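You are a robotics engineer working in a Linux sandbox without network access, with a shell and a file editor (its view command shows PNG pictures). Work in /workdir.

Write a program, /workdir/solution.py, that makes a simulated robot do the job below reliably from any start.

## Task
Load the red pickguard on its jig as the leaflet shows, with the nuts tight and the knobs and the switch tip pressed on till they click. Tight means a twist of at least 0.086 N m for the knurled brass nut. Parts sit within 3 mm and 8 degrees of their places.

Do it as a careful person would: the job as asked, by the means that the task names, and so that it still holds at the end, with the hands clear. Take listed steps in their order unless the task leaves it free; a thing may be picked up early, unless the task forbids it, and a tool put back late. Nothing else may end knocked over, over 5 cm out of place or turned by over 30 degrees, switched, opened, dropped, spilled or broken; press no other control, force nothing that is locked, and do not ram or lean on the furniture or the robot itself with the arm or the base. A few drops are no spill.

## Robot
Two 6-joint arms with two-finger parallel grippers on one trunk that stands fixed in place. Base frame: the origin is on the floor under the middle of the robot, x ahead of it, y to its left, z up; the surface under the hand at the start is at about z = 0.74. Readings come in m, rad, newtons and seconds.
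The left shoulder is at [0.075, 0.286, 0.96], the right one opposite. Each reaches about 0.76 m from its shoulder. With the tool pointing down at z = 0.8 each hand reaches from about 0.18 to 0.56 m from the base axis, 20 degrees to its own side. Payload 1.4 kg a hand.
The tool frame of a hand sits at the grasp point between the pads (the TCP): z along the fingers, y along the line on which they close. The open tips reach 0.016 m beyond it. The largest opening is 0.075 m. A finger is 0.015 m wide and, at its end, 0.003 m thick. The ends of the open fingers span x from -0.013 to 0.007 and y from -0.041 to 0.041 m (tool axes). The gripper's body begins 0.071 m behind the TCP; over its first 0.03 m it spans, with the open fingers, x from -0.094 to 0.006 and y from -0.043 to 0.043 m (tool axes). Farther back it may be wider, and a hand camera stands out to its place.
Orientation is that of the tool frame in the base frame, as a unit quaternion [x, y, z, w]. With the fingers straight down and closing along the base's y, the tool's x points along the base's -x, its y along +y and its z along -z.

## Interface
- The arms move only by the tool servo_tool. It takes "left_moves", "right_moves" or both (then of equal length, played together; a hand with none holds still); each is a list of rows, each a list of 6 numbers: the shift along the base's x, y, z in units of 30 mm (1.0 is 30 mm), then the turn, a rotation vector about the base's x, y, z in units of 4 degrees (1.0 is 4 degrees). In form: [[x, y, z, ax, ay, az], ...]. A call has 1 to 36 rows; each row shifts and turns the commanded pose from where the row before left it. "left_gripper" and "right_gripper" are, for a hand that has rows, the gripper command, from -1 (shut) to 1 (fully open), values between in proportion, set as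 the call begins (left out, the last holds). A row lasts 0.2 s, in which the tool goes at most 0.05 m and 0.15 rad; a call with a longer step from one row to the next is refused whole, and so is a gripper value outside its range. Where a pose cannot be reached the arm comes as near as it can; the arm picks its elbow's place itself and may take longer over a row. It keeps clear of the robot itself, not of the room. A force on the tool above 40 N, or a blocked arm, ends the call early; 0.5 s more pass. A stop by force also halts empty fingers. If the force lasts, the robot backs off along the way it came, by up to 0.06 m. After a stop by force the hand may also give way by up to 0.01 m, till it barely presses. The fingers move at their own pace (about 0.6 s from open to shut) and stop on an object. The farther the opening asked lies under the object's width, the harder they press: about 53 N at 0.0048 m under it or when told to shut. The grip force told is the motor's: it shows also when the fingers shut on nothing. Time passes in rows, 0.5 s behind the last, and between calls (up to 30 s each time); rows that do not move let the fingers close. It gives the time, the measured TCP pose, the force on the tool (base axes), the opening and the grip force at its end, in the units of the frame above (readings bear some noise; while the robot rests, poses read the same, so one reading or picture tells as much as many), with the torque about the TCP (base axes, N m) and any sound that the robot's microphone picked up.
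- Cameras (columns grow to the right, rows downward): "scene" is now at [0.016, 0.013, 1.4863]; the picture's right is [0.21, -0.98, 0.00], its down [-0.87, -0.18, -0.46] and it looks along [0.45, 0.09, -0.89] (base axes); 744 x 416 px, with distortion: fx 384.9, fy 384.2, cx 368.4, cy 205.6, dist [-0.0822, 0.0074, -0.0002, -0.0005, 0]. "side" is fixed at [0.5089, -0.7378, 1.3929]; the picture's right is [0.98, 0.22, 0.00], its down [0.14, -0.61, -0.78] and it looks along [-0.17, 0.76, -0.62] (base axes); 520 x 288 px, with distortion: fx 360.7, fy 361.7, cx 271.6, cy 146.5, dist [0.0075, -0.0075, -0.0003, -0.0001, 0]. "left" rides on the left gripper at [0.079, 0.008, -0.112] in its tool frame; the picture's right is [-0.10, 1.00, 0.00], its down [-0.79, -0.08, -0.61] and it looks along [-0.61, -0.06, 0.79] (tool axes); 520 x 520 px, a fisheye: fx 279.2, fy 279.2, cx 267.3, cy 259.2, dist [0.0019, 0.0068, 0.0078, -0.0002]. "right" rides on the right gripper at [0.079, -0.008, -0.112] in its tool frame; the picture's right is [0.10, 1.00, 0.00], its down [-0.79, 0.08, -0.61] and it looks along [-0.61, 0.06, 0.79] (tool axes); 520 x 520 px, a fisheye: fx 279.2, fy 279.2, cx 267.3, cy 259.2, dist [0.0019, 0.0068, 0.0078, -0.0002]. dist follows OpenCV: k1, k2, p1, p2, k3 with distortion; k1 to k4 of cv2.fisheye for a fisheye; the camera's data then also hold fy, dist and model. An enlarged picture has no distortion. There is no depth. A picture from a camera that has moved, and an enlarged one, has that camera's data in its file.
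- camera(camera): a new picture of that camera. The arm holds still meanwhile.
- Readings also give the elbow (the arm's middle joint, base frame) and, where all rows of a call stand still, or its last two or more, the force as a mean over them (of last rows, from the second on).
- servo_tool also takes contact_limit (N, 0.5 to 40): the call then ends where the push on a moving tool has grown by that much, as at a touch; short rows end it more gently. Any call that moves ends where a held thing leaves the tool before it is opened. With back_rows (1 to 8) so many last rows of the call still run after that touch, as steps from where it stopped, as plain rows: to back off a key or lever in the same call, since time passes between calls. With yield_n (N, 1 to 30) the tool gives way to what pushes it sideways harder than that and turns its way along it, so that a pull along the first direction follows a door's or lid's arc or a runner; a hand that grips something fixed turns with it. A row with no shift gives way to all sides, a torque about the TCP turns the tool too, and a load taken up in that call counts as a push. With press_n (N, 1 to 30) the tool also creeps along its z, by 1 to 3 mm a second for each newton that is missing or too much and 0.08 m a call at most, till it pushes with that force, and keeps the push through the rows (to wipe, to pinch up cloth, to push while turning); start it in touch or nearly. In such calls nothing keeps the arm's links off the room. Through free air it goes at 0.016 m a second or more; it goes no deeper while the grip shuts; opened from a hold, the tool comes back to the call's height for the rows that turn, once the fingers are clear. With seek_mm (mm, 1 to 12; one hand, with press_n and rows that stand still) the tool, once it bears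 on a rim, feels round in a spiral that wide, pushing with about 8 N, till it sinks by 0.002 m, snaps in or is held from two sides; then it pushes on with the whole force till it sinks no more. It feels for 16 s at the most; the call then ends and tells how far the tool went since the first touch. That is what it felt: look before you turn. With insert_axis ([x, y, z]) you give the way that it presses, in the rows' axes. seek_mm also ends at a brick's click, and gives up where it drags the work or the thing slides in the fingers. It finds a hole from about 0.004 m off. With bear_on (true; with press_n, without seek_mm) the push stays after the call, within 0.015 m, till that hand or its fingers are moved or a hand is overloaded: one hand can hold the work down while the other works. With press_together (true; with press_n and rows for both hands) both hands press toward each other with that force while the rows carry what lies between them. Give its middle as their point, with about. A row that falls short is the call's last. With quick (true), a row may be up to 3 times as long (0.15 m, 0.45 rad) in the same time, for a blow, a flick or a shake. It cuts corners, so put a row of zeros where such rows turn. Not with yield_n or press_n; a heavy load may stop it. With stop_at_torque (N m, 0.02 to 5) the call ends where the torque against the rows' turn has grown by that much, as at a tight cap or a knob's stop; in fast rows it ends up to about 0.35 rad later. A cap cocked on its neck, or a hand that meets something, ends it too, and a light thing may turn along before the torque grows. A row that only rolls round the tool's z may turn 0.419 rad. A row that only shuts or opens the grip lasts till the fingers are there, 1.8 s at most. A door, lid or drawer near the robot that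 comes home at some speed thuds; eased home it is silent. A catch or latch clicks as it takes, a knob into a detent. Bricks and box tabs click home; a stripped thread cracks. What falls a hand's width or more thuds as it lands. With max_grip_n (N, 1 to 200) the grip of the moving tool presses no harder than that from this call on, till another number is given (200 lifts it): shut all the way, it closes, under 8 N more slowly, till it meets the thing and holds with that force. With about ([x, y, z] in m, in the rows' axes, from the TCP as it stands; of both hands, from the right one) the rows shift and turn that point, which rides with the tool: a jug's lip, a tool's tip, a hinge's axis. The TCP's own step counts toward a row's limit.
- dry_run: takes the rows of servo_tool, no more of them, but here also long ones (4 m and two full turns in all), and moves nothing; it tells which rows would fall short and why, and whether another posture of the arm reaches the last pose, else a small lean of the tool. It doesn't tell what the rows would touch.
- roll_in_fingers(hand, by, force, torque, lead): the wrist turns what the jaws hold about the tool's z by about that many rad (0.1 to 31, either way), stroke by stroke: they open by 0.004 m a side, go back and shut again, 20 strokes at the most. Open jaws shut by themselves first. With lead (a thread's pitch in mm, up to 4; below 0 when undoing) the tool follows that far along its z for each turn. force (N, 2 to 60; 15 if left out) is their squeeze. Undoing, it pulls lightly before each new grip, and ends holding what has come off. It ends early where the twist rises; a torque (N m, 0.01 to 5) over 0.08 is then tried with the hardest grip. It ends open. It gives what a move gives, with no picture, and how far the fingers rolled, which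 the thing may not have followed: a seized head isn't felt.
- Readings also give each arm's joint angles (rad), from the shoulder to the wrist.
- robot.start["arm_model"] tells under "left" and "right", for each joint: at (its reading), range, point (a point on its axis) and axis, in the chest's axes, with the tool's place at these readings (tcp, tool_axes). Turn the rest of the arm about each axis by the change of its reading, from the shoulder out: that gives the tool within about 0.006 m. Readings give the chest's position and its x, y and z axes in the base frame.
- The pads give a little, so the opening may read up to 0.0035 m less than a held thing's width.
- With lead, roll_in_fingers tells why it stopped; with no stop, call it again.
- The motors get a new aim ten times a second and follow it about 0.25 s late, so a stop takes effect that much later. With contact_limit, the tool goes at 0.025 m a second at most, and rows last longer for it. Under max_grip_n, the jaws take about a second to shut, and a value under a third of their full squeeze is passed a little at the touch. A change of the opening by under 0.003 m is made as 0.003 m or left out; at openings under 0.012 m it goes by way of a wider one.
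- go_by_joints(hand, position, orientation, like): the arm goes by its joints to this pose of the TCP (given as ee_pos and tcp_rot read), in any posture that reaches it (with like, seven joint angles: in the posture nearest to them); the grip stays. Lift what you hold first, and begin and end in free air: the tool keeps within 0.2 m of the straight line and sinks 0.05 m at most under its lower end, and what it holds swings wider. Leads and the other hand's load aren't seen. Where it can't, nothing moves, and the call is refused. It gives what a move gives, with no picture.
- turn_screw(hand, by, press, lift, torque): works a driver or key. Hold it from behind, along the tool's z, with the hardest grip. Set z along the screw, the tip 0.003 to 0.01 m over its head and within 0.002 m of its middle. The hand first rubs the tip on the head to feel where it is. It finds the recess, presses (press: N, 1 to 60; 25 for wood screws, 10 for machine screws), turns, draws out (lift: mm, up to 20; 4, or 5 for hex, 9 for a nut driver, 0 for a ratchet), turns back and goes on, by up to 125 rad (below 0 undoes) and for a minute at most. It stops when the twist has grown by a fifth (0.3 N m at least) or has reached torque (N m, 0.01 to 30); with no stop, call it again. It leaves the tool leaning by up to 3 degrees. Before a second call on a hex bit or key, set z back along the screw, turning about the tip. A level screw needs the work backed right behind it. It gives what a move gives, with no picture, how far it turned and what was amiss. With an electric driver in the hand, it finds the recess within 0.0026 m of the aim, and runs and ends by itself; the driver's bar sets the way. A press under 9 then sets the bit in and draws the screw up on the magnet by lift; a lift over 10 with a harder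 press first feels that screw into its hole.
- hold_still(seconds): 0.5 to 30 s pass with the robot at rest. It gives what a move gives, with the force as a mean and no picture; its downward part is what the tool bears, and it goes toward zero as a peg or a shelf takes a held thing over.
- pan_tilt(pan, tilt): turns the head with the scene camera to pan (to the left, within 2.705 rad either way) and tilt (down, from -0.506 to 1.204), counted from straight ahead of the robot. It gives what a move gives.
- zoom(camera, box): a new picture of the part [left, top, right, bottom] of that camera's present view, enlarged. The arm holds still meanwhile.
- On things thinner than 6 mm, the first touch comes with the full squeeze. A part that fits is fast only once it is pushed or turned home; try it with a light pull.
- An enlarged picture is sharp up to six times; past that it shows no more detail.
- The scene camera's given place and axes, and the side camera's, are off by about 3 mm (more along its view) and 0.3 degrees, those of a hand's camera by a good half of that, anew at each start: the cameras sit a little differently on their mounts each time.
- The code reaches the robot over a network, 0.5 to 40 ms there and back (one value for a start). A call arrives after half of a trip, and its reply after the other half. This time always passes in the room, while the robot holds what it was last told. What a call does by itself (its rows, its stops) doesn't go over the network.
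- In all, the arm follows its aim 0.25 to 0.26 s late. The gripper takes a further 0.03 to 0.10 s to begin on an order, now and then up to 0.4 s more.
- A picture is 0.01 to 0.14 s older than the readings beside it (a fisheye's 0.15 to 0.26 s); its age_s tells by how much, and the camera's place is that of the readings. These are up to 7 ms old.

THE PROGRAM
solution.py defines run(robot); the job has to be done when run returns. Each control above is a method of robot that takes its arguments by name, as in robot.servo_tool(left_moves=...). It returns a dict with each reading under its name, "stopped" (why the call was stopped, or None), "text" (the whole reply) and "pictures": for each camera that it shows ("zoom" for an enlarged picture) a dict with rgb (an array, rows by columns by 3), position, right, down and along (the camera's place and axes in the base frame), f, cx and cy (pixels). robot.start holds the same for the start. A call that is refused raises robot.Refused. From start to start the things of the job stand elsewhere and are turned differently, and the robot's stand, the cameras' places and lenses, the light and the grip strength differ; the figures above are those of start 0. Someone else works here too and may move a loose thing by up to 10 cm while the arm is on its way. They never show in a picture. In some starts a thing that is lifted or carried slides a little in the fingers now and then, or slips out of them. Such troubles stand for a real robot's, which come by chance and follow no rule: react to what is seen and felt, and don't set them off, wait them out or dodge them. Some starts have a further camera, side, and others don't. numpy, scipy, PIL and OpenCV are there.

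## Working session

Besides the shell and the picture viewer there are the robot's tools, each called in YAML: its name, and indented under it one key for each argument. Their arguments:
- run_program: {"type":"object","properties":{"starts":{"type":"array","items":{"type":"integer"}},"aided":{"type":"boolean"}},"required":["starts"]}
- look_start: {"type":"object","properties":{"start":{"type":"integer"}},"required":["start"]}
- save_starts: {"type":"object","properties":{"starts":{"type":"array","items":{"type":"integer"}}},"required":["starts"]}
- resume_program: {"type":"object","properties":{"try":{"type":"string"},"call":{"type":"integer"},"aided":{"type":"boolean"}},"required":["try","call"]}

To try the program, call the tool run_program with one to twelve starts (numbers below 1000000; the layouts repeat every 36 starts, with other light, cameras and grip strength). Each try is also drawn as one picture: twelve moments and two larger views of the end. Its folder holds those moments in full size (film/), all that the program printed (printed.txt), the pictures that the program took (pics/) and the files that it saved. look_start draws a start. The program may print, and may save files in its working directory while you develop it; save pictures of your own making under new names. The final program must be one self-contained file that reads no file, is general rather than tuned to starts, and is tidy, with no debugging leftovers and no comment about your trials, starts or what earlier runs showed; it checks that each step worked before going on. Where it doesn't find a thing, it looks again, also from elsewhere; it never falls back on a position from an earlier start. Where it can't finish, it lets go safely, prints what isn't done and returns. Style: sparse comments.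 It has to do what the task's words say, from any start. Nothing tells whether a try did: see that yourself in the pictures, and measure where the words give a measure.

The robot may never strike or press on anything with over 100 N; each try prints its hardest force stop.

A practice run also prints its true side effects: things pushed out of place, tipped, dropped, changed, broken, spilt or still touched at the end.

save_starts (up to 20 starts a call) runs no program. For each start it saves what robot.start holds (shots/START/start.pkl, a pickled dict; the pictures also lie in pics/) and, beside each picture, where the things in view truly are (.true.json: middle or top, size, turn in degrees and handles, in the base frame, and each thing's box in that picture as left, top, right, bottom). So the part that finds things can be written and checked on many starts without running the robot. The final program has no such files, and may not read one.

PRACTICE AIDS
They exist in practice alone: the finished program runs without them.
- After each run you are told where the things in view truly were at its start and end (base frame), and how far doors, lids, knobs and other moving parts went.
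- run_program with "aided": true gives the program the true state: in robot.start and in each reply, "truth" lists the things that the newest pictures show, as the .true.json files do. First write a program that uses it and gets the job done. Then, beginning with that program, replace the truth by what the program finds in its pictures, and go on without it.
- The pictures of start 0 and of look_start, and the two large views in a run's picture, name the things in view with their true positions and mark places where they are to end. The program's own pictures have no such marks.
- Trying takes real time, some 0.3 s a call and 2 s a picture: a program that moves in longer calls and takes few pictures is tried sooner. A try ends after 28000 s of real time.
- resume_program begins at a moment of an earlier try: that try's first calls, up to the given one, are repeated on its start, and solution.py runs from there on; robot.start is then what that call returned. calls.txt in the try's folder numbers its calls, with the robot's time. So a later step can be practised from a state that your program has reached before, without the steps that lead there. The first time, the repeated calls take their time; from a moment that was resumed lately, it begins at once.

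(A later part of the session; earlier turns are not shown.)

```bash
cd /workdir/dev; cat p8_job.py
```

```text
# From the jig's middle: the bench's corners, and where other people's things and the wall stand, with their heights.
BENCH_LOW, BENCH_HIGH = np.array([-0.225, -0.425]), np.array([0.35, 0.4])
NEIGHBOURS = [((-1, 0.41), (1, 2), 0.02), ((0.04, 0.42), (1, 2), 0.09), ((0.16, 0.44), (1, 2), 0.27),
              ((-1, -2), (1, -0.43), 0.06), ((0.1, -2), (1, -0.422), 0.12), ((0.14, -2), (1, -0.58), 0.27),
              ((0.365, -2), (1, 2), 1.0)]

# Each step: kind, where on the jig, and in mm the height of its base when home and where it first touches.
Step = namedtuple("Step", "kind spot seat entry")
STEPS = ([Step(COIL, spot, -8.0, 0.0) for spot in COIL_SPOTS] + [Step(COVER, spot, -5.0, 10.3) for spot in COIL_SPOTS]
         + [Step(POT, spot, -8.0, 0.0) for spot in POT_SPOTS] + [Step(SWITCH, SWITCH_SPOT, -24.0, 0.0)]
         + [Step(GUARD, (0, 0, 0), 5.0, 28.0)] + [Step(NUT, spot, 13.0, 28.0) for spot in POT_SPOTS]
         + [Step(KNOB, spot, 13.7, 28.0) for spot in POT_SPOTS] + [Step(TIP, SWITCH_SPOT, 13.5, 23.5)])
GUARD_TOP = 0.0073
TIGHT = 0.16
# How far aside a round part is set to rest on the rim of its place.
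RIMS = {POT.name: 0.0045, KNOB.name: 0.0062, TIP.name: 0.0039}
WIDE = (18, 13, 9, 6, 4, 2.5)
# How far the pickguard may sink when it slides in the fingers.
DROOP = pose(FINGERTIP, rot_y(0.28)) @ pose(-FINGERTIP)


def above(T, height):
    return shifted(T, [0, 0, height])


class Bench:
    """What is known of the things on the bench, and the ways of looking at them."""

    def __init__(self, robot):
        self.robot = robot
        self.arms = [Arm(robot, side) for side in SIDES]
        self.active, self.load, self.hold, self.started, self.way_back = None, None, None, None, []
        self.loose, self.mounted, self.fixtures, self.gone, self.failures, self.sought = [], [], {}, [], 0, None

    def things(self):
        return self.mounted + self.loose + list(self.fixtures.values())

    def relief(self, *without):
        return Relief(self.ground, [thing for thing in self.things() if thing not in without and thing is not self.load])

    def missing(self):
        names = [step.kind.name for step in STEPS[len(self.mounted) - 1:]]
        for thing in self.loose:
            names.remove(thing.name)
        return names

    def park(self):
        arm = self.active
        if arm:
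            arm.drift = np.eye(4)
            try:
                path = route(arm, PARKED[arm.side], self.relief(), arm.opening)
            except Failed:
                way_back, self.way_back = self.way_back, []
                arm.follow(way_back or [arm.q])
                path = route(arm, PARKED[arm.side], self.relief(), arm.opening)
            if not arm.follow(path):
                raise Failed("the %s arm was stopped on its way" % arm.side)
            self.active = None

    def travel(self, arm, T, opening=None):
        if self.active is not arm:
            self.park()
            self.active = arm
        arm.resync()
        load = apply(self.hold, self.load.shape.corners) if self.load else None
        if self.load and self.load.kind is GUARD:
            load = np.vstack([load, apply(DROOP, load)])
        widest = arm.width if self.load else max(arm.opening, opening or 0)
        path = route(arm, arm.joints(T), self.relief(), widest, load)
        self.way_back = path[::-1] + [arm.q]
        if not arm.follow(path, still=3, **({} if opening is None else arm.grip_options(opening))):
            raise Failed("the %s arm was stopped on its way" % arm.side)

    def scene_view(self, middle=None, zoom=4.0):
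        if middle is None:
            view = self.wide = View(self.robot.camera(camera="scene")["pictures"]["scene"])
        else:
            size = np.array([self.wide.w, self.wide.h])
            middle = np.clip(middle, size / zoom / 2, size - size / zoom / 2)
            frame = np.r_[middle - size / zoom / 2, middle + size / zoom / 2]
            view = View(self.robot.zoom(camera="scene", box=frame.tolist())["pictures"]["zoom"])
        view.T = self.scene_error @ view.T
        return view

    def find_jig(self):
        self.jig, self.scene_error = Thing(JIG, flat_pose(0.45, 0.1, JIG_TOP, 0)), np.eye(4)
        for pan in (0.15, -0.3, 0.6):
            self.robot.pan_tilt(pan=pan, tilt=1.05)
            flat = level_view([self.scene_view()], JIG_TOP, (0.1, -0.5), (0.85, 0.7), 0.0015)
            start = best_shift(flat, [turned(self.jig.pose, a, self.jig.centre()) for a in np.arange(-5, 6) * 0.03],
                               lambda *_: JIG.shape.edges, 0.35, 2)[1]
            views = [self.scene_view(self.wide.project(apply(start, [dx, 0, 0])), 4.4) for dx in (-0.08, 0.08)]
            fit = fit_pose(views, lambda *_: JIG.shape.edges, start, start, [0.01] * 3 + [0.008, 0.008, 0.03], (16, 12, 8, 5, 3, 2.5))
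            if fit.support > 0.4:
                break
        else:
            raise Failed("the jig is not in view")
        self.wood = wood_tone(self.wide, Thing(JIG, fit.pose))
        self.lay_out(flat_pose(*fit.pose[:2, 3], JIG_TOP, yaw_of(fit.pose)))
        self.scene_error = self.jig.pose @ inv(fit.pose)

    def lay_out(self, T):
        self.jig.pose, self.mounted = T, [self.jig]
        self.low, self.high = T[:2, 3] + BENCH_LOW, T[:2, 3] + BENCH_HIGH
        self.ground = np.full(MAP_SIZE, TABLE, np.float32)
        for low, high, height in NEIGHBOURS:
            (x0, y0), (x1, y1) = np.maximum(map_cells(T[:2, 3] + [low, high]), 0)
            self.ground[x0:x1, y0:y1] = TABLE + height

    def bench_views(self):
        """Enlarged pictures from the head that together show the whole bench."""
        wide = self.scene_view()
        grid = np.mgrid[self.low[0]:self.high[0] + 0.04:0.02, self.low[1] - 0.03:self.high[1] + 0.04:0.02].reshape(2, -1).T
        uv = wide.project(raised(grid[grid[:, 0] > SLAB_HIGH[0] + 0.02], TABLE))
        tile, views = np.array([wide.w, wide.h]) / 4 - 14, []
        for row in np.arange(uv[:, 1].min(), uv[:, 1].max(), tile[1]):
            band = uv[(uv[:, 1] > row - 8) & (uv[:, 1] < row + tile[1] + 8), 0]
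            views += [self.scene_view(np.array([column, row]) + tile / 2) for column in np.arange(band.min(), band.max(), tile[0])]
        return views

    def find_large(self, flat, kind, place, turns, reach):
        thing = Thing(kind, self.jig.pose @ pose(place))
        tries = [turned(thing.pose, a, thing.pose[:3, 3]) for a in turns]
        thing.pose = best_shift(flat, tries, lambda view, T: visible_edges(view, thing, T, self.things()), reach, 2)[1]
        fit = fit_thing(flat, thing, self.things(), world_prior(thing.pose, [0.005, 0.005, 0.0005], [0.002, 0.002, 0.05]), (6, 4, 2.5, 2.5))
        thing.pose = fit.pose
        return thing, fit.support

    def find_guard(self, flat):
        """Adds the pickguard to the loose things: it lies on its stand, or else askew where it fell."""
        guard, support = self.find_large(flat, GUARD, (0, 0.15, -0.0085), np.arange(-20, 21) * 0.03, 0.3)
        if support < 0.6 and "stand" in self.fixtures:
            fits = []
            for height in (-0.02, 0, 0.02):
                T = self.find_large(flat, GUARD, (0, 0.1, height), np.arange(-40, 41) * 0.03, 0.3)[0].pose
                fits += [fit_thing(flat, guard, self.mounted, [0.01] * 3 + [0.08] * 3, WIDE + (2.5,), T @ pose(R=rot(turn)))
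                         for turn in raised(np.vstack([ring(0.08, 6), ring(0.2, 10)]), 0)]
            guard.pose, support = max(fits, key=lambda fit: fit.support)[:2]
        if support > 0.4:
            self.loose.append(guard)
            self.fixtures.setdefault("stand", Thing(STAND, guard.pose))

    def survey(self):
        """Finds all that is not on the jig anew, with the head's camera."""
        self.park()
        views, known = self.bench_views(), self.loose
        self.loose = [thing for thing in known if thing.kind is not GUARD and
                      (thing.is_propped() or thing.seat is not None and norm((thing.pose - thing.seat)[:2, 3]) < 0.03)]
        flat = level_view(views, TABLE, self.low - 0.03, self.high + 0.05, 0.001)
        for name in ("leaflet", "bar"):
            self.fixtures.pop(name, None)
        if GUARD.name in self.missing():
            self.find_guard(flat)
        self.fixtures["leaflet"] = self.find_large(flat, LEAFLET, (0.18, 0, -0.03), np.arange(-8, 9) * 0.02, 0.16)[0]
        bar, support = self.find_large(flat, BAR, (-0.12, -0.24, -0.03), np.arange(0, PI, 0.04), 0.15)
        if support > 0.3:
            self.fixtures["bar"] = bar
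        self.search(views, self.low, self.high, self.wood)
        self.loose = [thing for thing in self.loose if thing.kind is GUARD or thing in known or not thing.near(self.gone, 0.005)]
        for thing in known:
            twin = next((other for other in self.loose if other.name == thing.name and thing.near([other], 0.004)), None)
            if twin and thing.kind is NUT_UPSIDE_DOWN:
                twin.become(thing.kind, thing.pose)
            out_of_sight = self.hidden(apply(thing.pose, thing.shape.corners)).mean() > 0.2
            if out_of_sight and thing.name in self.missing() and not thing.near(self.loose, 0.015):
                self.loose.append(thing)
        for thing in self.loose if known else ():
            thing.unsure = not thing.near([old for old in known if old.kind is thing.kind and not old.unsure], 0.004)

    def hidden(self, pts):
        """Which points the head can't see."""
        eye = self.wide.T[:3, 3]
        return np.any([SLAB.hides(eye, pts)] + [thing.shape.hides(apply(inv(thing.pose), eye), apply(inv(thing.pose), pts))
                                               for thing in [self.jig, *self.fixtures.values()]], 0)

    def search(self, views, low, high, wood):
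        kinds = PARTS * 2 + tuple(kind for kind in FALLEN if part_name(kind) == self.sought)
        for support in [None] + [thing for thing in self.things() if thing.name in TOPS]:
            corners = np.array([low, high]) if support is None else apply(support.pose, support.shape.corners)[:, :2]
            start, end = np.maximum(low, corners.min(0)), np.minimum(high, corners.max(0))
            if self.missing() and (end - start > 0.01).all():
                self.loose += find_parts(views, start, end, self.missing(), kinds, self.things(), wood, support)

    def viewpoints(self, arm, points, line):
        """For each point a random tool pose whose camera sees it along line, and which of these poses are safe."""
        tools = random_tools(len(points), 0.9)
        turns, distances = tools[:, :3, :3], np.linspace(0.2, 0.3, len(points))
        tools[:, :3, 3] = points - np.einsum("nij,nj->ni", turns, CAMERA_PLACE + np.outer(distances, line))
        q = arm.rough_joints(tools)
        keep = np.flatnonzero((joint_margin(q) > 0.12) & (q[:, 2] > 0.9) & (turns[:, 2] @ line < -0.55))
        clear = self.relief().room(tools[keep], FULL_OPENING, 25) > 0.04
        return tools, keep[clear & (body_gap(arm, tools[keep], FULL_OPENING) > 0.03)]

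    def go_over(self, point, slant=0.05):
        """Brings a hand's camera over a point, as nearly at this slant as it gets; gives that arm, if there is one."""
        line, options = unit(np.array([-0.26, 0, 0.97])), []
        for arm in self.arms:
            tools, keep = self.viewpoints(arm, np.tile(point, (4000, 1)), line)
            costs = (np.abs(np.arccos(-tools[keep, 2, :3] @ line) - slant)
                     + 0.05 * np.abs(arm.rough_joints(tools[keep])[:, 5]) + 0.15 * (arm is not self.active))
            options += [(cost, arm, T) for cost, T in zip(costs, tools[keep])]
        if options:
            _, arm, T = min(options, key=lambda option: option[0])
            arm.drift = np.eye(4)
            self.travel(arm, T, FULL_OPENING)
            return arm

    def look_round(self, name=None):
        """Looks for missing parts with the hands' cameras where the head can't see; for a named one, everywhere."""
        relief, patch, places = self.relief(), np.mgrid[-0.05:0.06:0.02, -0.06:0.07:0.02, 0:1].reshape(3, -1).T, []
        for x in np.linspace(self.low[0] + 0.055, self.high[0] - 0.06, 4):
            for y in np.linspace(self.low[1] + 0.07, self.high[1] - 0.07, 6):
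                pts = patch + [x, y, TABLE]
                if np.mean(relief.height(pts, 1) < TABLE + 0.05) > 0.3:
                    places.append((np.mean(self.hidden(pts) & (relief.height(pts, 1) < TABLE + 0.002)) < 0.15, y > 0.1, x, y))
        if name in self.missing() and name != GUARD.name and self.gone and self.gone[-1].name == name:
            lost = self.gone.pop()
            places.append((False, -1, *lost.centre()[:2]))
            lost.pose = above(lost.pose, np.percentile(relief.height(patch / 3 + lost.centre(), 0), 30) - self.level(lost))
            self.loose.append(lost)
            with suppress(Failed):
                self.inspect(lost, 0.05)
        for plain, _, x, y in sorted(places):
            for thing in [thing for thing in self.loose if thing.unsure and thing.kind in FALLEN]:
                with suppress(Failed):
                    self.inspect(thing)
            enough = any(thing.name == name for thing in self.loose) if name else plain or not self.missing()
            if enough:
                return
            point = np.array([x, y, TABLE])
            if arm := self.go_over(point):
                self.search([arm.picture(point, 0.125)], np.maximum(self.low, point[:2] - 0.1),
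                            np.minimum(self.high, point[:2] + 0.1), arm.wood)

    def fit_mounted(self, views, point, shift, turn, reach=0.0, reaches=(18, 12, 8, 5, 3, 2.5)):
        """Fits the jig with what is on it to pictures from one place; the pose that it gives is that of point."""
        frame = start = pose(point)
        samples = {view: np.vstack([carried(visible_edges(view, thing, thing.pose, self.things()), inv(frame) @ thing.pose)
                                    for thing in self.mounted]) for view in views}
        if reach:
            tries = [above(turned(frame, a, point), h) for a in np.arange(-2, 3) * turn / 2 for h in (-0.7 * reach, 0, 0.7 * reach)]
            start = best_shift(views[-1], tries, lambda view, _: samples[view], 2.2 * reach, 4)[1]
        return fit_pose(views, lambda view, _: samples[view], frame if start is None else start, frame, [shift] * 3 + [turn] * 3, reaches)

    def calibrate(self, arm):
        """Looks at the jig from many sides to learn where this arm's hand truly is."""
        points = self.jig.pose[:3, 3] + np.random.default_rng(2).uniform([-0.1, -0.07, 0], [0.06, 0.07, 0], (3000, 3))
        tools, keep = self.viewpoints(arm, points, np.array([-0.48, 0, 0.88]))
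        q = arm.rough_joints(tools)
        chosen = [keep[np.abs(q[keep, 4:]).sum(1).argmin()]]
        while len(chosen) < 9:
            gaps = np.linalg.norm((q[keep, None] - q[chosen]) * [3, 1.5, 1, 1, 1, 0.7], axis=-1).min(1)
            chosen.append(keep[gaps.argmax()])
        sightings, good, woods, here = [], [], [], q[chosen[0]]
        while chosen:
            i = chosen.pop(int(np.abs(q[chosen] - here).max(1).argmin()))
            here = q[i]
            try:
                self.travel(arm, tools[i], FULL_OPENING)
            except Failed:
                continue
            view, sure = arm.picture(points[i], 0.12), len(good) >= 4
            fit = self.fit_mounted([view], points[i], 0.03, 0.03 if sure else 0.11, 0.006 if sure else 0.018)
            if fit.support > 0.45 and fit.count > 80:
                spread = np.linalg.inv(fit.info + np.eye(6)) + np.diag([0.0003] * 3 + [0.0015] * 3) ** 2
                sightings.append((fit.support, view, inv(view.T) @ fit.pose, pose(points[i]), np.linalg.inv(np.linalg.cholesky(spread))))
                good = [seen[1:] for seen in sightings if seen[0] > 0.8 * max(seen[0] for seen in sightings)]
                woods.append(wood_tone(view, self.jig))
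                arm.calibrate(good)
        arm.find_fingers([seen[1] for seen in sightings])
        if len(good) < 5 or arm.calibrate(good) > 2.5:
            raise Failed("the %s hand's camera can't make out the jig" % arm.side)
        arm.wood = np.median(woods, 0)

    def match(self, view, thing, kind, reach, span):
        """The best fit of a kind near where a thing is known to be, turned by up to span."""
        others, step = [other for other in self.things() if other is not thing], min(0.003 / kind.shape.radius, 0.26)
        trial = Thing(kind, thing.pose if kind is thing.kind else flat_pose(*thing.centre()[:2], self.level(thing), yaw_of(thing.pose)))
        turns = np.arange(-int(span / step), int(span / step) + 1) * step if kind is not POT else [0]
        starts = [best_shift(view, [turned(trial.pose, a, trial.centre()) for a in group],
                             lambda view, T: visible_edges(view, trial, T, others), reach)
                  for group in np.array_split(turns, int(np.ceil(len(turns) / max(3, len(turns) / 8))))]
        starts = [trial.pose] + [T for _, T in sorted(starts, key=lambda pair: -pair[0])[:3] if T is not None]
        fit = max((fit_thing(view, trial, others, world_prior(T, [0.005, 0.005, 0.0015], [0.008, 0.008, 0.1]), (10, 7, 5, 3, 2.5), T)
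                   for T in starts), key=lambda fit: fit.support)
        if kind is POT:
            trial.pose = by_its_board(view, Thing(POT, fit.pose), others, PI)
            return fit_thing(view, trial, others, world_prior(trial.pose, [0.001] * 3, [0.008, 0.008, 0.02]), (4, 3, 2.5))
        return fit

    def level(self, thing):
        return apply(thing.pose, thing.shape.corners)[:, 2].min()

    def see_loose(self, arm, thing, reach=0.014):
        """Looks at a thing under the hand and corrects its pose."""
        view = arm.picture(thing.centre(), thing.shape.radius + reach + 0.006)
        if len(visible_edges(view, thing, thing.pose, self.things())) < 12:
            return
        fit = self.match(view, thing, thing.kind, reach, 0.1 * (thing.kind.period > 0))
        if fit.support < 0.37:
            self.forget(thing)
        thing.pose = fit.pose

    def at_rest(self, view, thing, reach):
        """The best fit among the ways in which a part stands or lies on a level top: the part so, and the fit's support."""
        kinds = [kind for kind in PARTS + FALLEN + OVERTURNED if part_name(kind) == thing.name and kind.shape is not thing.shape]
        fits = [(self.match(view, thing, kind, reach, kind.period / 2), kind) for kind in [thing.kind][thing.is_propped():] + kinds]
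        fair = 0.7 * max(fit.support for fit, _ in fits)
        fit, kind = max(fits, key=lambda pair: (pair[0].support - fair) * pair[0].count)
        found = Thing(kind, fit.pose)
        return found, fit.support * self.likely(view, found, thing)

    def likely(self, view, found, thing):
        twins = [other for other in self.things() if other is not thing and other.name == thing.name]
        return colour_misfit(view, found, view.arm.wood) < 16 and not found.near(twins, 0.008)

    def any_way(self, views, thing, reach, found):
        """Weighs a part that was found at rest against all the ways in which it could be propped up."""
        def support(rival):
            fits = [fit_thing(view, rival, others, [0.0015] * 3 + [0.01] * 3, (6, 4, 3, 2.5)) for view in views]
            return (np.mean([fit.support for fit in fits]) - 0.07 * rival.is_propped()) * self.likely(views[0], rival, thing)

        others, point = [other for other in self.things() if other is not thing], thing.centre()
        heights = self.relief(thing).height(point + raised(ring(reach, 24), 0), 0)
        levels = {TABLE if height < JIG_TOP - 0.012 else JIG_TOP + 0.003 for height in heights}
        rivals = find_any_way(views, next(kind for kind in PARTS if kind.name == thing.name), point, levels, reach, others)
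        for rival in rivals[:1]:
            thing.become(rival.kind, rival.pose)
            rivals.append(self.at_rest(views[0], thing, 0.006)[0])
        return max(((rival, support(rival)) for rival in [found] + rivals), key=lambda pair: pair[1])

    def inspect(self, thing, reach=0.014):
        """Looks at a thing from above, where it shows best whether it stands or lies; after a mishap, also from aside."""
        thing.unsure, point, radius = False, thing.centre(), thing.shape.radius + reach + 0.012
        if arm := self.go_over(point):
            view = arm.picture(point, radius)
            found, support = self.at_rest(view, thing, reach)
            if self.failures and support < 0.65 and (arm := self.go_over(point, 0.6)):
                found, support = self.any_way([view, arm.picture(point, radius)], thing, reach, found)
            if support < 0.37:
                thing.pose = shifted(thing.pose, point - thing.centre())
                self.forget(thing)
            thing.become(found.kind, found.pose)

    def forget(self, thing):
        self.loose.remove(thing)
        self.gone.append(thing)
        self.started = None if thing is self.started else self.started
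        raise Failed("the %s is not where it was" % thing.name)

    def see_held(self, view, wide=False):
        """Corrects where the part lies in the fingers."""
        thing, frame = self.load, view.tool @ pose((0, 0, 0.01))
        if view.width < 0.003:
            raise Failed("the %s has slipped out" % thing.name)
        inner = inv(frame) @ view.tool @ self.hold

        def edges(view, T):
            return carried(visible_edges(view, thing, T @ inner, self.things()), inner)

        fit = fit_pose([view], edges, frame, frame, [0.0007] * 3 + [0.02] * 3, WIDE if wide else (8, 5, 3, 2.5))
        if fit.support < 0.5 or (wide and thing.kind is GUARD):
            turns, drops = ((product((-0.05, 0, 0.05), (-0.05, 0, 0.06, 0.13, 0.2, 0.27), (-0.05, 0, 0.05)), [0]) if thing.kind is GUARD
                            else (np.outer(np.arange(-3, 4), [0, 0.13, 0]), np.arange(-1, 4) * 0.003))
            starts = [above(frame @ pose(R=rot(turn)), -drop) for turn in turns for drop in drops]
            fits = [fit_pose([view], edges, T, T, world_prior(T, [0.001, 0.001, 0.002], [0.03] * 3), WIDE) for T in starts]
            caution = (0.15 + 6 / max(fit.count, 1)) * np.array([20, 20, 20, 1, 1, 1])
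            fit = max(fit._replace(support=fit.support + 0.04), *fits, key=lambda fit: fit.support - norm(caution * difference(frame, fit.pose)))
        thing.pose = fit.pose @ inner
        self.hold = inv(view.tool) @ thing.pose
        return fit

    def refit(self, view, thing):
        """Corrects the place and heading of a part that stands on the jig, within the play that it has there."""
        sigma = world_prior(thing.pose, [0.0005, 0.0005, 0.00005], [0.0005, 0.0005, 0.02])
        fit = fit_thing(view, thing, self.things(), sigma, (6, 4, 3, 2.5))
        if fit.support > 0.4 and fit.count > 50 and norm(fit.pose[:2, 3] - thing.seat[:2, 3]) < 0.0015:
            thing.pose = fit.pose

    def sight(self, arm, point, radius, target=None, wide=False):
        """One picture that ties the hand to the jig, and the held part to the hand."""
        view = arm.picture(point, radius)
        if self.load:
            self.load.pose = view.tool @ self.hold
        views, fit = [view], self.fit_mounted([view], point, 0.002, 0.004)
        if fit.count < 110:
            views.append(arm.picture(point, radius + 0.045))
            fit = self.fit_mounted(views, point, 0.002, 0.004)
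        if fit.support < 0.55:
            fit = max(fit, self.fit_mounted(views, point, 0.004, 0.004, 0.004), key=lambda fit: fit.support)
        if fit.support < 0.3:
            raise Failed("the jig can't be made out")
        arm.drift = pose(point) @ inv(fit.pose) @ arm.drift
        arm.place_view(view)
        if self.load:
            view.held = self.see_held(view, wide)
        if target:
            self.refit(view, target)
        return view
```

```bash
cd /workdir/dev; cat p9_job.py p9z_run.py
```

```text
class Job(Bench):
    """The handling of the parts."""

    def free_spots(self, kind, relief, turns, count=16):
        pts = np.mgrid[self.low[0] + 0.035:self.high[0] - 0.15:0.01, self.low[1] + 0.075:self.high[1] - 0.07:0.01].reshape(2, -1).T
        cells = map_cells(pts)
        room = cv2.distanceTransform((relief.heights < TABLE + 0.002).astype(np.uint8), cv2.DIST_L2, 5)[cells[:, 0], cells[:, 1]] * CELL
        room = np.minimum(room, 0.06) * (pts[:, 0] > SLAB_HIGH[0] + 0.05) - np.linalg.norm(kind.shape.corners[:, :2], axis=1).max()
        spots = []
        while room.max() > 0.005 and len(spots) < count:
            spots.append(pts[room.argmax()])
            room[np.linalg.norm(pts - spots[-1], axis=1) < 0.07] = 0
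        return np.array([flat_pose(x, y, TABLE, a) for x, y in spots for a in turns]).reshape(-1, 4, 4)

    def plan(self, thing, step, seat, *without):
        """The next carry that brings a part nearer to its seat; one that lies is first stood up."""
        if thing.is_propped():
            return self.fetch(thing, *without)
        kind, relief = thing.kind, self.relief(thing, self.beneath(seat), *without)
        span = 2 * PI if kind.upright else kind.period or 0.1
        spots = self.free_spots(kind, relief, np.arange(0, span, max(span, PI) / 12))
        if kind.upright:
            tilts, lowered = np.radians([0, 8, 15, 24]), 0.0015
            leaning = [pose((0, 0, -(kind.upright.shape.corners @ R[2]).min() - lowered), R)
                       for R in (rot(tilt * unit(rotvec(kind.rest[:3, :3]))) for tilt in tilts)]
            places = self.free_spots(kind.upright, relief, np.arange(0, 2 * PI, PI / 9), 9)
            goals = (places[:, None] @ leaning).reshape(-1, 4, 4) @ inv(kind.rest)
        else:
            lowered = -max(0.0, 1 - step.seat - min(grip.tips for grip in kind.grips)) * MM
            goals = np.array([seat @ pose((0, 0, -lowered), rot_z(a)) for a in np.arange(0, 2 * PI - 0.01, kind.period or PI / 12)])

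        def last(arm, grasps):
            if kind is NUT:
                return 0.4 * np.maximum(1.2 - np.nan_to_num(arm.rough_joints(goals[:, None] @ grasps.poses)[..., 5]), 0)
            return np.tile(4 * tilts ** 2, len(places))[:, None] if kind.upright else np.zeros((1, 1))

        for awkward in (False, True):
            if leg := plan_legs(self.arms, self.grasps(kind, awkward), thing.pose, goals, spots, relief, last):
                return leg._replace(goal=above(leg.goal, lowered * leg.final))

    def grasps(self, kind, awkward):
        """After a failure the costs are stirred, so that another grasp gets its turn."""
        grasps = grasps_of(kind, awkward)
        stir = np.random.default_rng(self.failures).uniform(0, 0.25 * self.failures, len(grasps.costs))
        return grasps._replace(costs=grasps.costs + stir - stir.min())

    def plan_direct(self, thing, goals, *without):
        return plan_legs(self.arms, self.grasps(thing.kind, True), thing.pose, goals, [], self.relief(thing, *without))

    def fetch(self, thing, *without):
        """A carry to any free spot."""
        spots = self.free_spots(thing.kind, self.relief(), np.arange(0, 2 * PI, PI / 6), 8)
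        leg = len(spots) and self.plan_direct(thing, spots, *without)
        return leg._replace(final=False) if leg else None

    def grasp(self, leg, thing):
        """Tells whether the fingers took hold of the part; not if it lies otherwise than was planned for."""
        arm, planned = leg.arm, thing.pose
        arm.drift = np.eye(4)
        self.travel(arm, above(thing.pose @ leg.grasp, HOVER), gape(leg.width))
        self.see_loose(arm, thing)
        if (np.abs(difference(planned, thing.pose)) > [0.008] * 3 + [0.2] * 3).any():
            return False
        T = thing.pose @ leg.grasp
        clear = apply(thing.pose, thing.shape.corners)[:, 2].max() - hand_in(T[None], 0)[0, :, 2].min() + 0.004
        for attempt, within in enumerate((0.002, 0.0025, 0.004)):
            arm.move(above(T, clear))
            arm.settle(above(T, clear), within=0.0015)
            if attempt or leg.width > 0.025:
                self.see_loose(arm, thing, 0.005)
                T = thing.pose @ leg.grasp
                arm.settle(above(T, clear), within=0.0007)
            arm.move(T, 0.005)
            arm.settle(T)
            if norm((arm.tool() - T)[:3, 3]) < within:
                break
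        else:
            raise Failed("the fingers don't get round the %s" % thing.name)
        arm.shut()
        if not min(leg.width - 0.004, 0.008 if leg.cost >= 2 else 1) < arm.width < leg.width + 0.003:
            raise Failed("the fingers did not close on the %s" % thing.name)
        hold = inv(arm.tool()) @ thing.pose
        self.load, self.hold = thing, shifted(hold, [0, inv(leg.grasp)[1, 3] - hold[1, 3], 0])
        return True

    def pick(self, leg, thing):
        arm = leg.arm
        if self.grasp(leg, thing):
            arm.move(above(arm.tool(), HOVER), still=2)
            view = arm.picture(apply(arm.tool() @ self.hold, thing.shape.centre), thing.shape.radius + 0.008)
            self.see_held(view, True)
            if thing.kind is POT:
                self.hold = inv(view.tool) @ by_its_board(view, thing, [], 0.4)
        return self.load is thing

    def let_go(self, arm):
        if self.load:
            self.load.pose = arm.tool() @ self.hold
        wide = min(arm.width + 0.011, FULL_OPENING)
        arm.relax()
        arm.grip(wide)
        self.load = None
        if arm.width < wide - 0.003:
            arm.grip(arm.width - 0.001)
            arm.move(above(arm.tool(), 0.005))
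            arm.grip(wide)
        arm.move(above(arm.tool(), HOVER), 0.008, still=2)

    def set_down(self, arm, goal):
        thing = self.load
        self.travel(arm, above(goal, HOVER) @ inv(self.hold))
        arm.move(above(goal, 0.003) @ inv(self.hold), 0.008)
        arm.follow(arm.line(above(goal, -0.002) @ inv(self.hold), 0.003))
        self.let_go(arm)
        thing.pose = flat_pose(*thing.pose[:2, 3], goal[2, 3] if thing.kind is GUARD else TABLE, yaw_of(thing.pose))

    def put_aside(self, arm):
        """Takes the held part up and puts it on a free spot; the pickguard goes back on its stand."""
        arm.move(above(arm.tool(), HOVER), 0.006)
        if self.load.kind is GUARD:
            return self.set_down(arm, self.fixtures["stand"].pose)
        relief = self.relief()
        spots = self.free_spots(self.load.kind, relief, np.arange(0, 2 * PI, PI / 12))
        costs = ease(arm, spots @ inv(self.hold), gape(arm.width), relief) if len(spots) else [np.inf]
        if not np.isfinite(min(costs)):
            raise Failed("there is no room to put the %s down" % self.load.name)
        self.set_down(arm, spots[np.argmin(costs)])

    def stand_up(self, arm, goal):
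        thing, kind, self.hold = self.load, self.load.kind, self.hold @ self.load.kind.rest
        thing.become(kind.upright, thing.pose @ kind.rest)
        self.set_down(arm, goal @ kind.rest)
        self.inspect(thing)

    def carry_over(self, leg):
        thing = self.load
        self.set_down(leg.arm, leg.goal)
        if leg.cost >= 1:
            self.inspect(thing, 0.025)

    def slide(self, thing):
        """Draws a part over the bench with the shut fingers behind it; where they catch it only slightly, they bear down."""
        arm, T, depth, shift = plan_slide(self.arms, thing, self.relief(thing), self.low[0])
        planned, force, arm.drift = thing.centre(), 3.0 * (depth < 0.006), np.eye(4)
        self.travel(arm, above(T, HOVER), 0.0)
        self.see_loose(arm, thing)
        T = shifted(T, thing.centre() - planned)
        arm.move(above(T, 0.003), 0.008)
        arm.bear([arm.joints(T)] * 3, np.linspace(0, force, 3), FINGERTIP)
        for stage in np.linspace(0, 1.1, 3 * int(norm(shift) / 0.015) + 4)[1:].reshape(-1, 3):
            if arm.lost or (apply(arm.tool(), FINGERTIP) - apply(T, FINGERTIP))[2] < -0.007:
                break
            arm.bear([arm.joints(shifted(T, s * shift)) for s in stage], force, FINGERTIP)
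        thing.pose = shifted(thing.pose, 0.8 * (arm.tool() - T)[:3, 3] * [1, 1, 0])
        arm.move(above(arm.tool(), HOVER), 0.008)
        self.inspect(thing, 0.03)

    def make_way(self, thing, step, seat):
        """Moves another part that is in the way of this one, or else slides this one to where it can be grasped."""
        def gap(other):
            return min(norm(other.centre() - point) for point in (thing.centre(), seat[:3, 3]))

        for other in sorted((other for other in self.loose if other is not thing and other.kind is not GUARD), key=gap)[:4]:
            if self.plan(thing, step, seat, other) and (leg := self.fetch(other)):
                return self.pick(leg, other) and self.carry_over(leg)
        if thing.kind is GUARD:
            raise Failed("the pickguard is out of reach")
        self.slide(thing)

    def descend(self, arm, level, force):
        """Straight down till the part's base is at this level, with a push."""
        T = arm.tool()
        depth = (T @ self.hold)[2, 3] - level
        path = [arm.joints(above(T, -d)) for d in np.linspace(0, depth, int(abs(depth) / 0.003) + 3)[1:]]
        if not arm.bear(path, np.linspace(0, force, len(path)), self.hold[:3, 3], 2):
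            raise Failed("the %s arm was stopped" % arm.side)

    def beneath(self, seat):
        """The part that one with this seat goes onto."""
        near = [thing for thing in self.mounted[1:] if thing.kind is not GUARD and norm(thing.pose[:2, 3] - seat[:2, 3]) < 0.005]
        return near[0] if near else None

    def gauge(self, arm, goal, radius):
        """Rests the held part on the rim of its place; that it then lies at this height tells how far it is from the camera."""
        thing, drift = self.load, arm.drift
        aside = unit(arm.tool()[:3, 1] * [1, 1, 0]) * RIMS[thing.name]
        rim = shifted(goal, -aside if aside @ goal[:3, 0] > 0 else aside)
        arm.move(above(rim, 0.004) @ inv(self.hold))
        arm.settle(above(rim, 0.004), self.hold, 0.0015, 0.0)
        if arm.touch(rim, self.hold):
            view = self.sight(arm, goal[:3, 3], radius)
            ray, error = (thing.pose - view.T)[:3, 3], np.clip((goal - thing.pose)[2, 3], -0.004, 0.004)
            self.hold = inv(view.tool) @ shifted(thing.pose, error * ray / ray[2])
        arm.drift = drift
        self.lift_to(arm, goal[2, 3] + 0.004)

    def lift_to(self, arm, level):
        arm.move(above(arm.tool(), max(level - (arm.tool() @ self.hold)[2, 3], 0.002)), 0.006)

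    def insert(self, arm, step):
        """Brings the held part into its pocket or onto the part beneath."""
        thing, depth, target = self.load, (step.entry - step.seat) * MM, self.beneath(self.load.seat)
        relative = inv(target.seat) @ thing.seat if target else None
        reach, radius = thing.shape.radius if thing.kind.period else 0.0, thing.shape.radius + 0.035
        goal, sunk = above(thing.seat, depth), 0.0
        self.travel(arm, above(goal, 0.02) @ inv(self.hold))
        arm.move(above(goal, 0.009) @ inv(self.hold), still=2)
        self.sight(arm, goal[:3, 3], radius, target, True)
        for attempt, offset in enumerate(np.repeat([0, 0.6, -0.6, 1.3, -1.3], 2) * MM):
            gauging = thing.name in RIMS and attempt % 2 == 0
            if attempt:
                self.lift_to(arm, goal[2, 3] + 0.004)
            if gauging:
                self.gauge(arm, goal, radius)
            if attempt or gauging or thing.pose[2, 2] < np.cos(0.04):
                arm.move(above(goal, 0.005) @ inv(self.hold))
            arm.settle(goal, self.hold, 0.0008, reach, 0.003)
            view = self.sight(arm, goal[:3, 3], radius, target)
            thing.seat = target.pose @ relative if target else thing.seat
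            goal = above(thing.seat, depth)
            # A part that rested on the rim but seemed lower is that much nearer to the camera than it looks.
            ray = (goal - view.T)[:3, 3]
            aim = shifted(goal, unit(ray * [1, 1, 0]) * offset - attempt % 2 * np.clip(sunk, -0.002, 0.002) * ray / ray[2])
            arm.settle(aim, self.hold, 0.0004, reach, 0.002, 8)
            if arm.feel(aim, self.hold, reach, 0.002) or thing.kind is TIP:
                self.sink(arm)
            drift = arm.drift
            self.sight(arm, goal[:3, 3], radius)
            if thing.kind is not NUT:
                arm.drift = drift
            sunk, centred = goal[2, 3] - thing.pose[2, 3], thing.kind is NUT or norm((goal - thing.pose)[:2, 3]) < 0.003
            if (min(0.6 * depth, depth - 0.0035) if centred else depth - 0.003) < sunk < depth + 0.004 or self.clicked():
                return
        raise Failed("the %s does not go into its place" % thing.name)

    def sink(self, arm):
        """Takes a part that has found its way on down. The tip needs a push; a pot is turned to and fro till its lugs go in."""
        kind, level, point = self.load.kind, self.load.seat[2, 3], self.hold[:3, 3]
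        if kind is TIP:
            return self.push(arm, (4, 8, 12))
        self.descend(arm, *((level + 0.002, 0.0) if kind is NUT else (level - 0.001, 1.5)))
        T = above(arm.tool(), -0.002)
        for angle in (0.04, 0.08, -0.04, -0.08, -0.12, -0.16, 0.12, 0.16):
            if kind is POT and (arm.tool() @ self.hold)[2, 3] > level + 0.003:
                arm.bear(arm.line(turned(T, angle, apply(T, point))), 2.0, point, 1)

    def clicked(self):
        return any(word in arm.heard for arm in self.arms for word in ("snap", "click"))

    def push(self, arm, forces):
        for force in forces:
            if not self.clicked():
                self.descend(arm, (arm.tool() @ self.hold)[2, 3] - 0.002, force)

    def press(self, arm):
        """Pushes the held part on, harder and harder, till it clicks."""
        self.push(arm, (5, 9, 13, 17, 21, 25 + 2 * self.failures))
        self.let_go(arm)
        if not self.clicked():
            raise Failed("the %s does not click" % self.started.name)

    def start_nut(self, arm):
        """Sets the held nut on its thread and gives it its first turn."""
        nut, seat = self.load, self.load.seat
        arm.feel(above(seat, -0.002), self.hold, 0.0, 0.002, 6)
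        P, angles = arm.tool() @ self.hold, -0.07 * np.arange(1, 50)
        T = flat_pose(*seat[:2, 3], P[2, 3], yaw_of(P)) @ inv(self.hold)
        tools = np.array([turned(T, a, seat[:3, 3]) for a in angles])
        free = np.isfinite(ease(arm, tools, 0.029, self.relief(self.beneath(seat)), 0.006)) & (joint_margin(arm.rough_joints(tools)) > 0.07)
        arm.swing(T, np.r_[seat[:2, 3], P[2, 3]], angles[max(0, np.r_[free, False].argmin() - 1)], 4.0)
        self.let_go(arm)
        nut.pose = seat

    def tighten(self, nut):
        """Turns a nut that is on its thread stroke by stroke, the last ones in short parts, till the twist rises.

        Tells whether it did. A nut that lies on the pickguard and still turns freely is upside down."""
        axis = np.r_[nut.seat[:2, 3], JIG_TOP + GUARD_TOP + 0.002]
        arm, first, angle = longest_stroke(self.arms, axis, 0.029, self.relief(nut, self.beneath(nut.seat)), self.active, self.failures)
        self.travel(arm, above(first, HOVER), 0.027)
        arm.move(above(first, 0.003))
        parts, earlier, misses = int(np.ceil(angle / 0.42)), [], 0
        for stroke in range(int(60 / angle) + 4):
            arm.resync()
            if stroke < 2 or stroke % 2 or misses:
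                arm.settle(first, reach=0.0)
                view = self.sight(arm, axis, 0.04)
                fits = [fit_thing(view, nut, self.things(), [0.0004, 0.0004, 0.0015] + [0.01] * 3, (9, 5, 3), above(nut.seat, h))
                        for h in (0, -0.003, -0.0057)]
                nut.pose = max(fits, key=lambda fit: fit.support).pose
            arm.settle(first, within=0.0007, reach=0.0)
            arm.relax()
            arm.grip(0)
            misses = 0 if 0.011 < arm.width < 0.017 else misses + 1
            if misses > 2:
                raise Failed("the fingers did not close on the nut")
            if misses:
                first = above(first, -0.001)
                arm.grip(0.027)
                arm.move(above(first, 0.01))
                arm.settle(above(first, 0.01), reach=0.0)
                arm.move(above(first, 0.002))
                continue
            T, twists = above(first, (arm.tool() - first)[2, 3]), np.full(parts, 0.1)
            if (stroke + 1) * angle < 22 and nut.pose[2, 3] > JIG_TOP + GUARD_TOP + 0.002:
                arm.swing(T, axis, -angle, 4.0)
            else:
                usual = np.median(earlier, 0) if len(earlier) > 1 else twists.copy()
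                for i in range(parts):
                    if not arm.swing(turned(T, -i * angle / parts, axis), axis, -angle / parts, 4.0):
                        break
                    twists[i] = arm.twist
                    if arm.twist > usual[i] + TIGHT and arm.steady_twist() > usual[i] + TIGHT:
                        self.let_go(arm)
                        return True
                earlier.append(twists)
            arm.relax()
            arm.grip(0.027)
            back = wrap(yaw_of(first) - yaw_of(arm.tool()) - angle / 2) + angle / 2
            arm.swing(above(turned(first, -back, axis), 0.002), axis, back)
        arm.move(above(arm.tool(), HOVER), 0.008, still=2)
        self.started = None
        if nut.pose[2, 3] < JIG_TOP + GUARD_TOP + 0.002:
            nut.become(NUT_UPSIDE_DOWN, pose(nut.pose[:3, 3], rot_z(PI)))
        return False

    def lay_guard(self, arm):
        seat = self.load.seat
        point, inner = apply(seat, [-0.04, 0.02, 0.02]), pose((-0.03, -0.02, 0))
        self.travel(arm, above(seat, 0.085) @ inv(self.hold))
        for height in (0.06, 0.045):
            if self.sight(arm, point, 0.2, wide=True).held.support < 0.35:
                raise Failed("it can't be made out how the pickguard lies in the fingers")
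            arm.move(above(seat, height) @ inv(self.hold), still=2)
        self.sight(arm, point, 0.2)
        for height, within in ((0.034, 0.001), (0.027, 0.0006), (0.017, 0.0006), (0.012, 0.0004)):
            arm.move(above(seat, height) @ inv(self.hold), 0.004, still=2)
            self.sight(arm, point, 0.2)
            arm.settle(above(seat, height) @ inner, self.hold @ inner, within, 0.1)
            self.sight(arm, point, 0.2)
        arm.move(above(seat, -0.002) @ inv(self.hold), 0.002, still=2)
        self.sight(arm, point, 0.2)

    def check_seated(self):
        """Looks at the part that was just let go, and counts it as done if it sits in its place."""
        thing = self.started
        seat = thing.pose = thing.seat if thing.kind is not NUT else pose(np.r_[thing.seat[:2, 3], JIG_TOP + GUARD_TOP])
        view = self.sight(self.active, seat[:3, 3], thing.shape.radius + 0.035)
        fit = fit_thing(view, thing, self.things(), [0.001, 0.001, 0.002] + [0.03] * 3, (14, 9, 5, 3, 2.5))
        miss = difference(seat, fit.pose)
        if fit.support < 0.3 or norm(miss[:3]) > 0.0025 or norm(miss[3:5]) > 0.08:
            thing.pose = fit.pose
            raise Failed("the %s does not sit in its place" % thing.name)
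        thing.pose = above(seat, miss[2] * (not thing.kind.period or thing.kind is GUARD))
        self.refit(view, thing)
        self.loose.remove(thing)
        self.mounted.append(thing)
        self.started = None

    def mount(self, arm, step, seat):
        thing, self.load.seat = self.load, seat
        for each in self.arms:
            each.heard = ""
        if step.kind is GUARD:
            self.lay_guard(arm)
        else:
            self.insert(arm, step)
        self.started = thing
        if step.kind is NUT:
            self.start_nut(arm)
            if not self.tighten(thing):
                return
        elif step.kind in (KNOB, TIP):
            self.press(arm)
        else:
            self.let_go(arm)
        self.check_seated()

    def resume(self, step):
        """Looks how a part stands that was left at its seat, and finishes it; else it is to be picked up again."""
        thing, seat = self.started, self.started.seat
        arm = self.go_over(seat[:3, 3], 0.5 - 0.2 * ((self.failures - 1) % 3))
        if arm is None:
            raise Failed("the %s can't be looked at" % thing.name)
        view, tilt = self.sight(arm, seat[:3, 3], thing.shape.radius + 0.035), min(0.25, 0.006 / thing.shape.radius)
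        starts = [above(seat, h * MM) for h in np.arange(-6 * (step.kind is NUT), step.entry - step.seat + 2, 3)]
        starts += [T @ pose(R=rot(turn)) for T in starts[1::max(1, len(starts) // 3)] for turn in raised(ring(tilt, 8), 0)]
        fit = max((fit_thing(view, thing, self.things(), [0.002, 0.002, 0.002, 0.1, 0.1, 0.05], WIDE, T) for T in starts),
                  key=lambda fit: fit.support - 0.2 * norm(fit.pose[2, :2]) - 25 * norm((fit.pose - seat)[:2, 3]))
        if fit.support < 0.37:
            self.forget(thing)
        thing.pose, miss = fit.pose, difference(seat, fit.pose)
        on_post = norm(miss[:2]) < (0.004 if step.kind is NUT else 0.002) and miss[2] < 0.006
        if on_post and step.kind is NUT:
            if not self.tighten(thing):
                return
        elif on_post and step.kind in (KNOB, TIP):
            thing.pose = above(seat, miss[2])
            leg = self.plan_direct(thing, thing.pose[None], self.beneath(seat))
            if not (leg and self.grasp(leg, thing)):
                raise Failed("the %s can't be pressed on" % thing.name)
            self.press(leg.arm)
        elif norm(miss[:3]) > 0.0025 or norm(miss[3:5]) > 0.08:
            self.started = None
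            return
        self.check_seated()

    def do(self, step):
        seat = self.jig.pose @ flat_pose(step.spot[0] * MM, step.spot[1] * MM, step.seat * MM, np.radians(step.spot[2]))
        done, handled = len(self.mounted), self.started
        if self.started:
            self.resume(step)
        for _ in range(14):
            if len(self.mounted) > done:
                return
            parts = sorted((thing for thing in self.loose if thing.name == step.kind.name),
                           key=lambda thing: (thing is not handled, thing.pose[0, 3]))
            if not parts:
                raise Failed("the %s is not to be found" % step.kind.name)
            plans = ((thing, self.plan(thing, step, seat)) for thing in parts)
            thing, leg = next((pair for pair in plans if pair[1]), (parts[0], None))
            if thing is not handled and thing.kind is not GUARD and (self.failures or thing.unsure):
                self.inspect(thing)
            elif leg is None:
                self.make_way(thing, step, seat)
            elif self.pick(leg, thing):
                if not leg.final:
                    self.carry_over(leg)
                elif thing.kind.upright:
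                    self.stand_up(leg.arm, leg.goal)
                else:
                    self.mount(leg.arm, step, leg.goal)
            handled = thing
        if len(self.mounted) == done:
            raise Failed("the %s can't be brought to the jig" % step.kind.name)

    def free_hand(self):
        """Puts down what the hand still holds, and takes the hand up."""
        arm, thing = self.active, self.load
        if arm is None:
            return
        slipped = arm.width < 0.004 or "left the tool" in str(arm.stop)
        arm.resync()
        if thing and slipped:
            self.load, thing.pose = None, arm.tool() @ self.hold
            if thing.seat is not None and norm((thing.pose - thing.seat)[:2, 3]) < 0.01:
                self.started = thing
            elif thing is not self.started:
                # It has left the fingers a little way back.
                way = np.array(self.way_back or [arm.q])
                thing.pose = arm.tool(way[min(np.abs(way - arm.q).max(1).argmin() + 2, len(way) - 1)]) @ self.hold
                self.loose.remove(thing)
                self.gone.append(thing)
        if self.load and thing is not self.started:
            self.put_aside(arm)
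        elif self.load or slipped or arm.opening < 0.001 or self.relief().room(arm.tool()[None], arm.width)[0] < 0.015:
            self.let_go(arm)

    def withdraw(self):
        for way_out in (self.free_hand, lambda: self.load and self.let_go(self.active), self.park):
            try:
                way_out()
            except (Failed, self.robot.Refused) as failure:
                print("Trouble:", failure)

    def prepare(self):
        for arm in self.arms:
            arm.follow(eased(arm.q, PARKED[arm.side], arm.side))
        self.find_jig()
        self.survey()
        for arm in self.arms:
            self.calibrate(arm)
        self.look_round()

    def work(self):
        self.prepare()
        while len(self.mounted) <= len(STEPS):
            step = STEPS[len(self.mounted) - 1]
            try:
                if self.failures:
                    self.free_hand()
                    if not self.started:
                        self.sought = step.kind.name
                        self.survey()
                        self.look_round(step.kind.name)
                self.do(step)
                self.failures = self.arms[0].wary = self.arms[1].wary = 0
            except (Failed, self.robot.Refused) as failure:
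                print("Trouble:", failure)
                self.failures += 1
                if self.failures > 6:
                    raise
        self.park()


def run(robot):
    job = Job(robot)
    try:
        job.work()
        print("Done: the pickguard is loaded.")
    except (Failed, robot.Refused) as failure:
        print("Stopped:", failure)
        job.withdraw()
        print("Not done:", ", ".join(step.kind.name for step in STEPS[max(len(job.mounted) - 1, 0):]) or "parking the arm")
```

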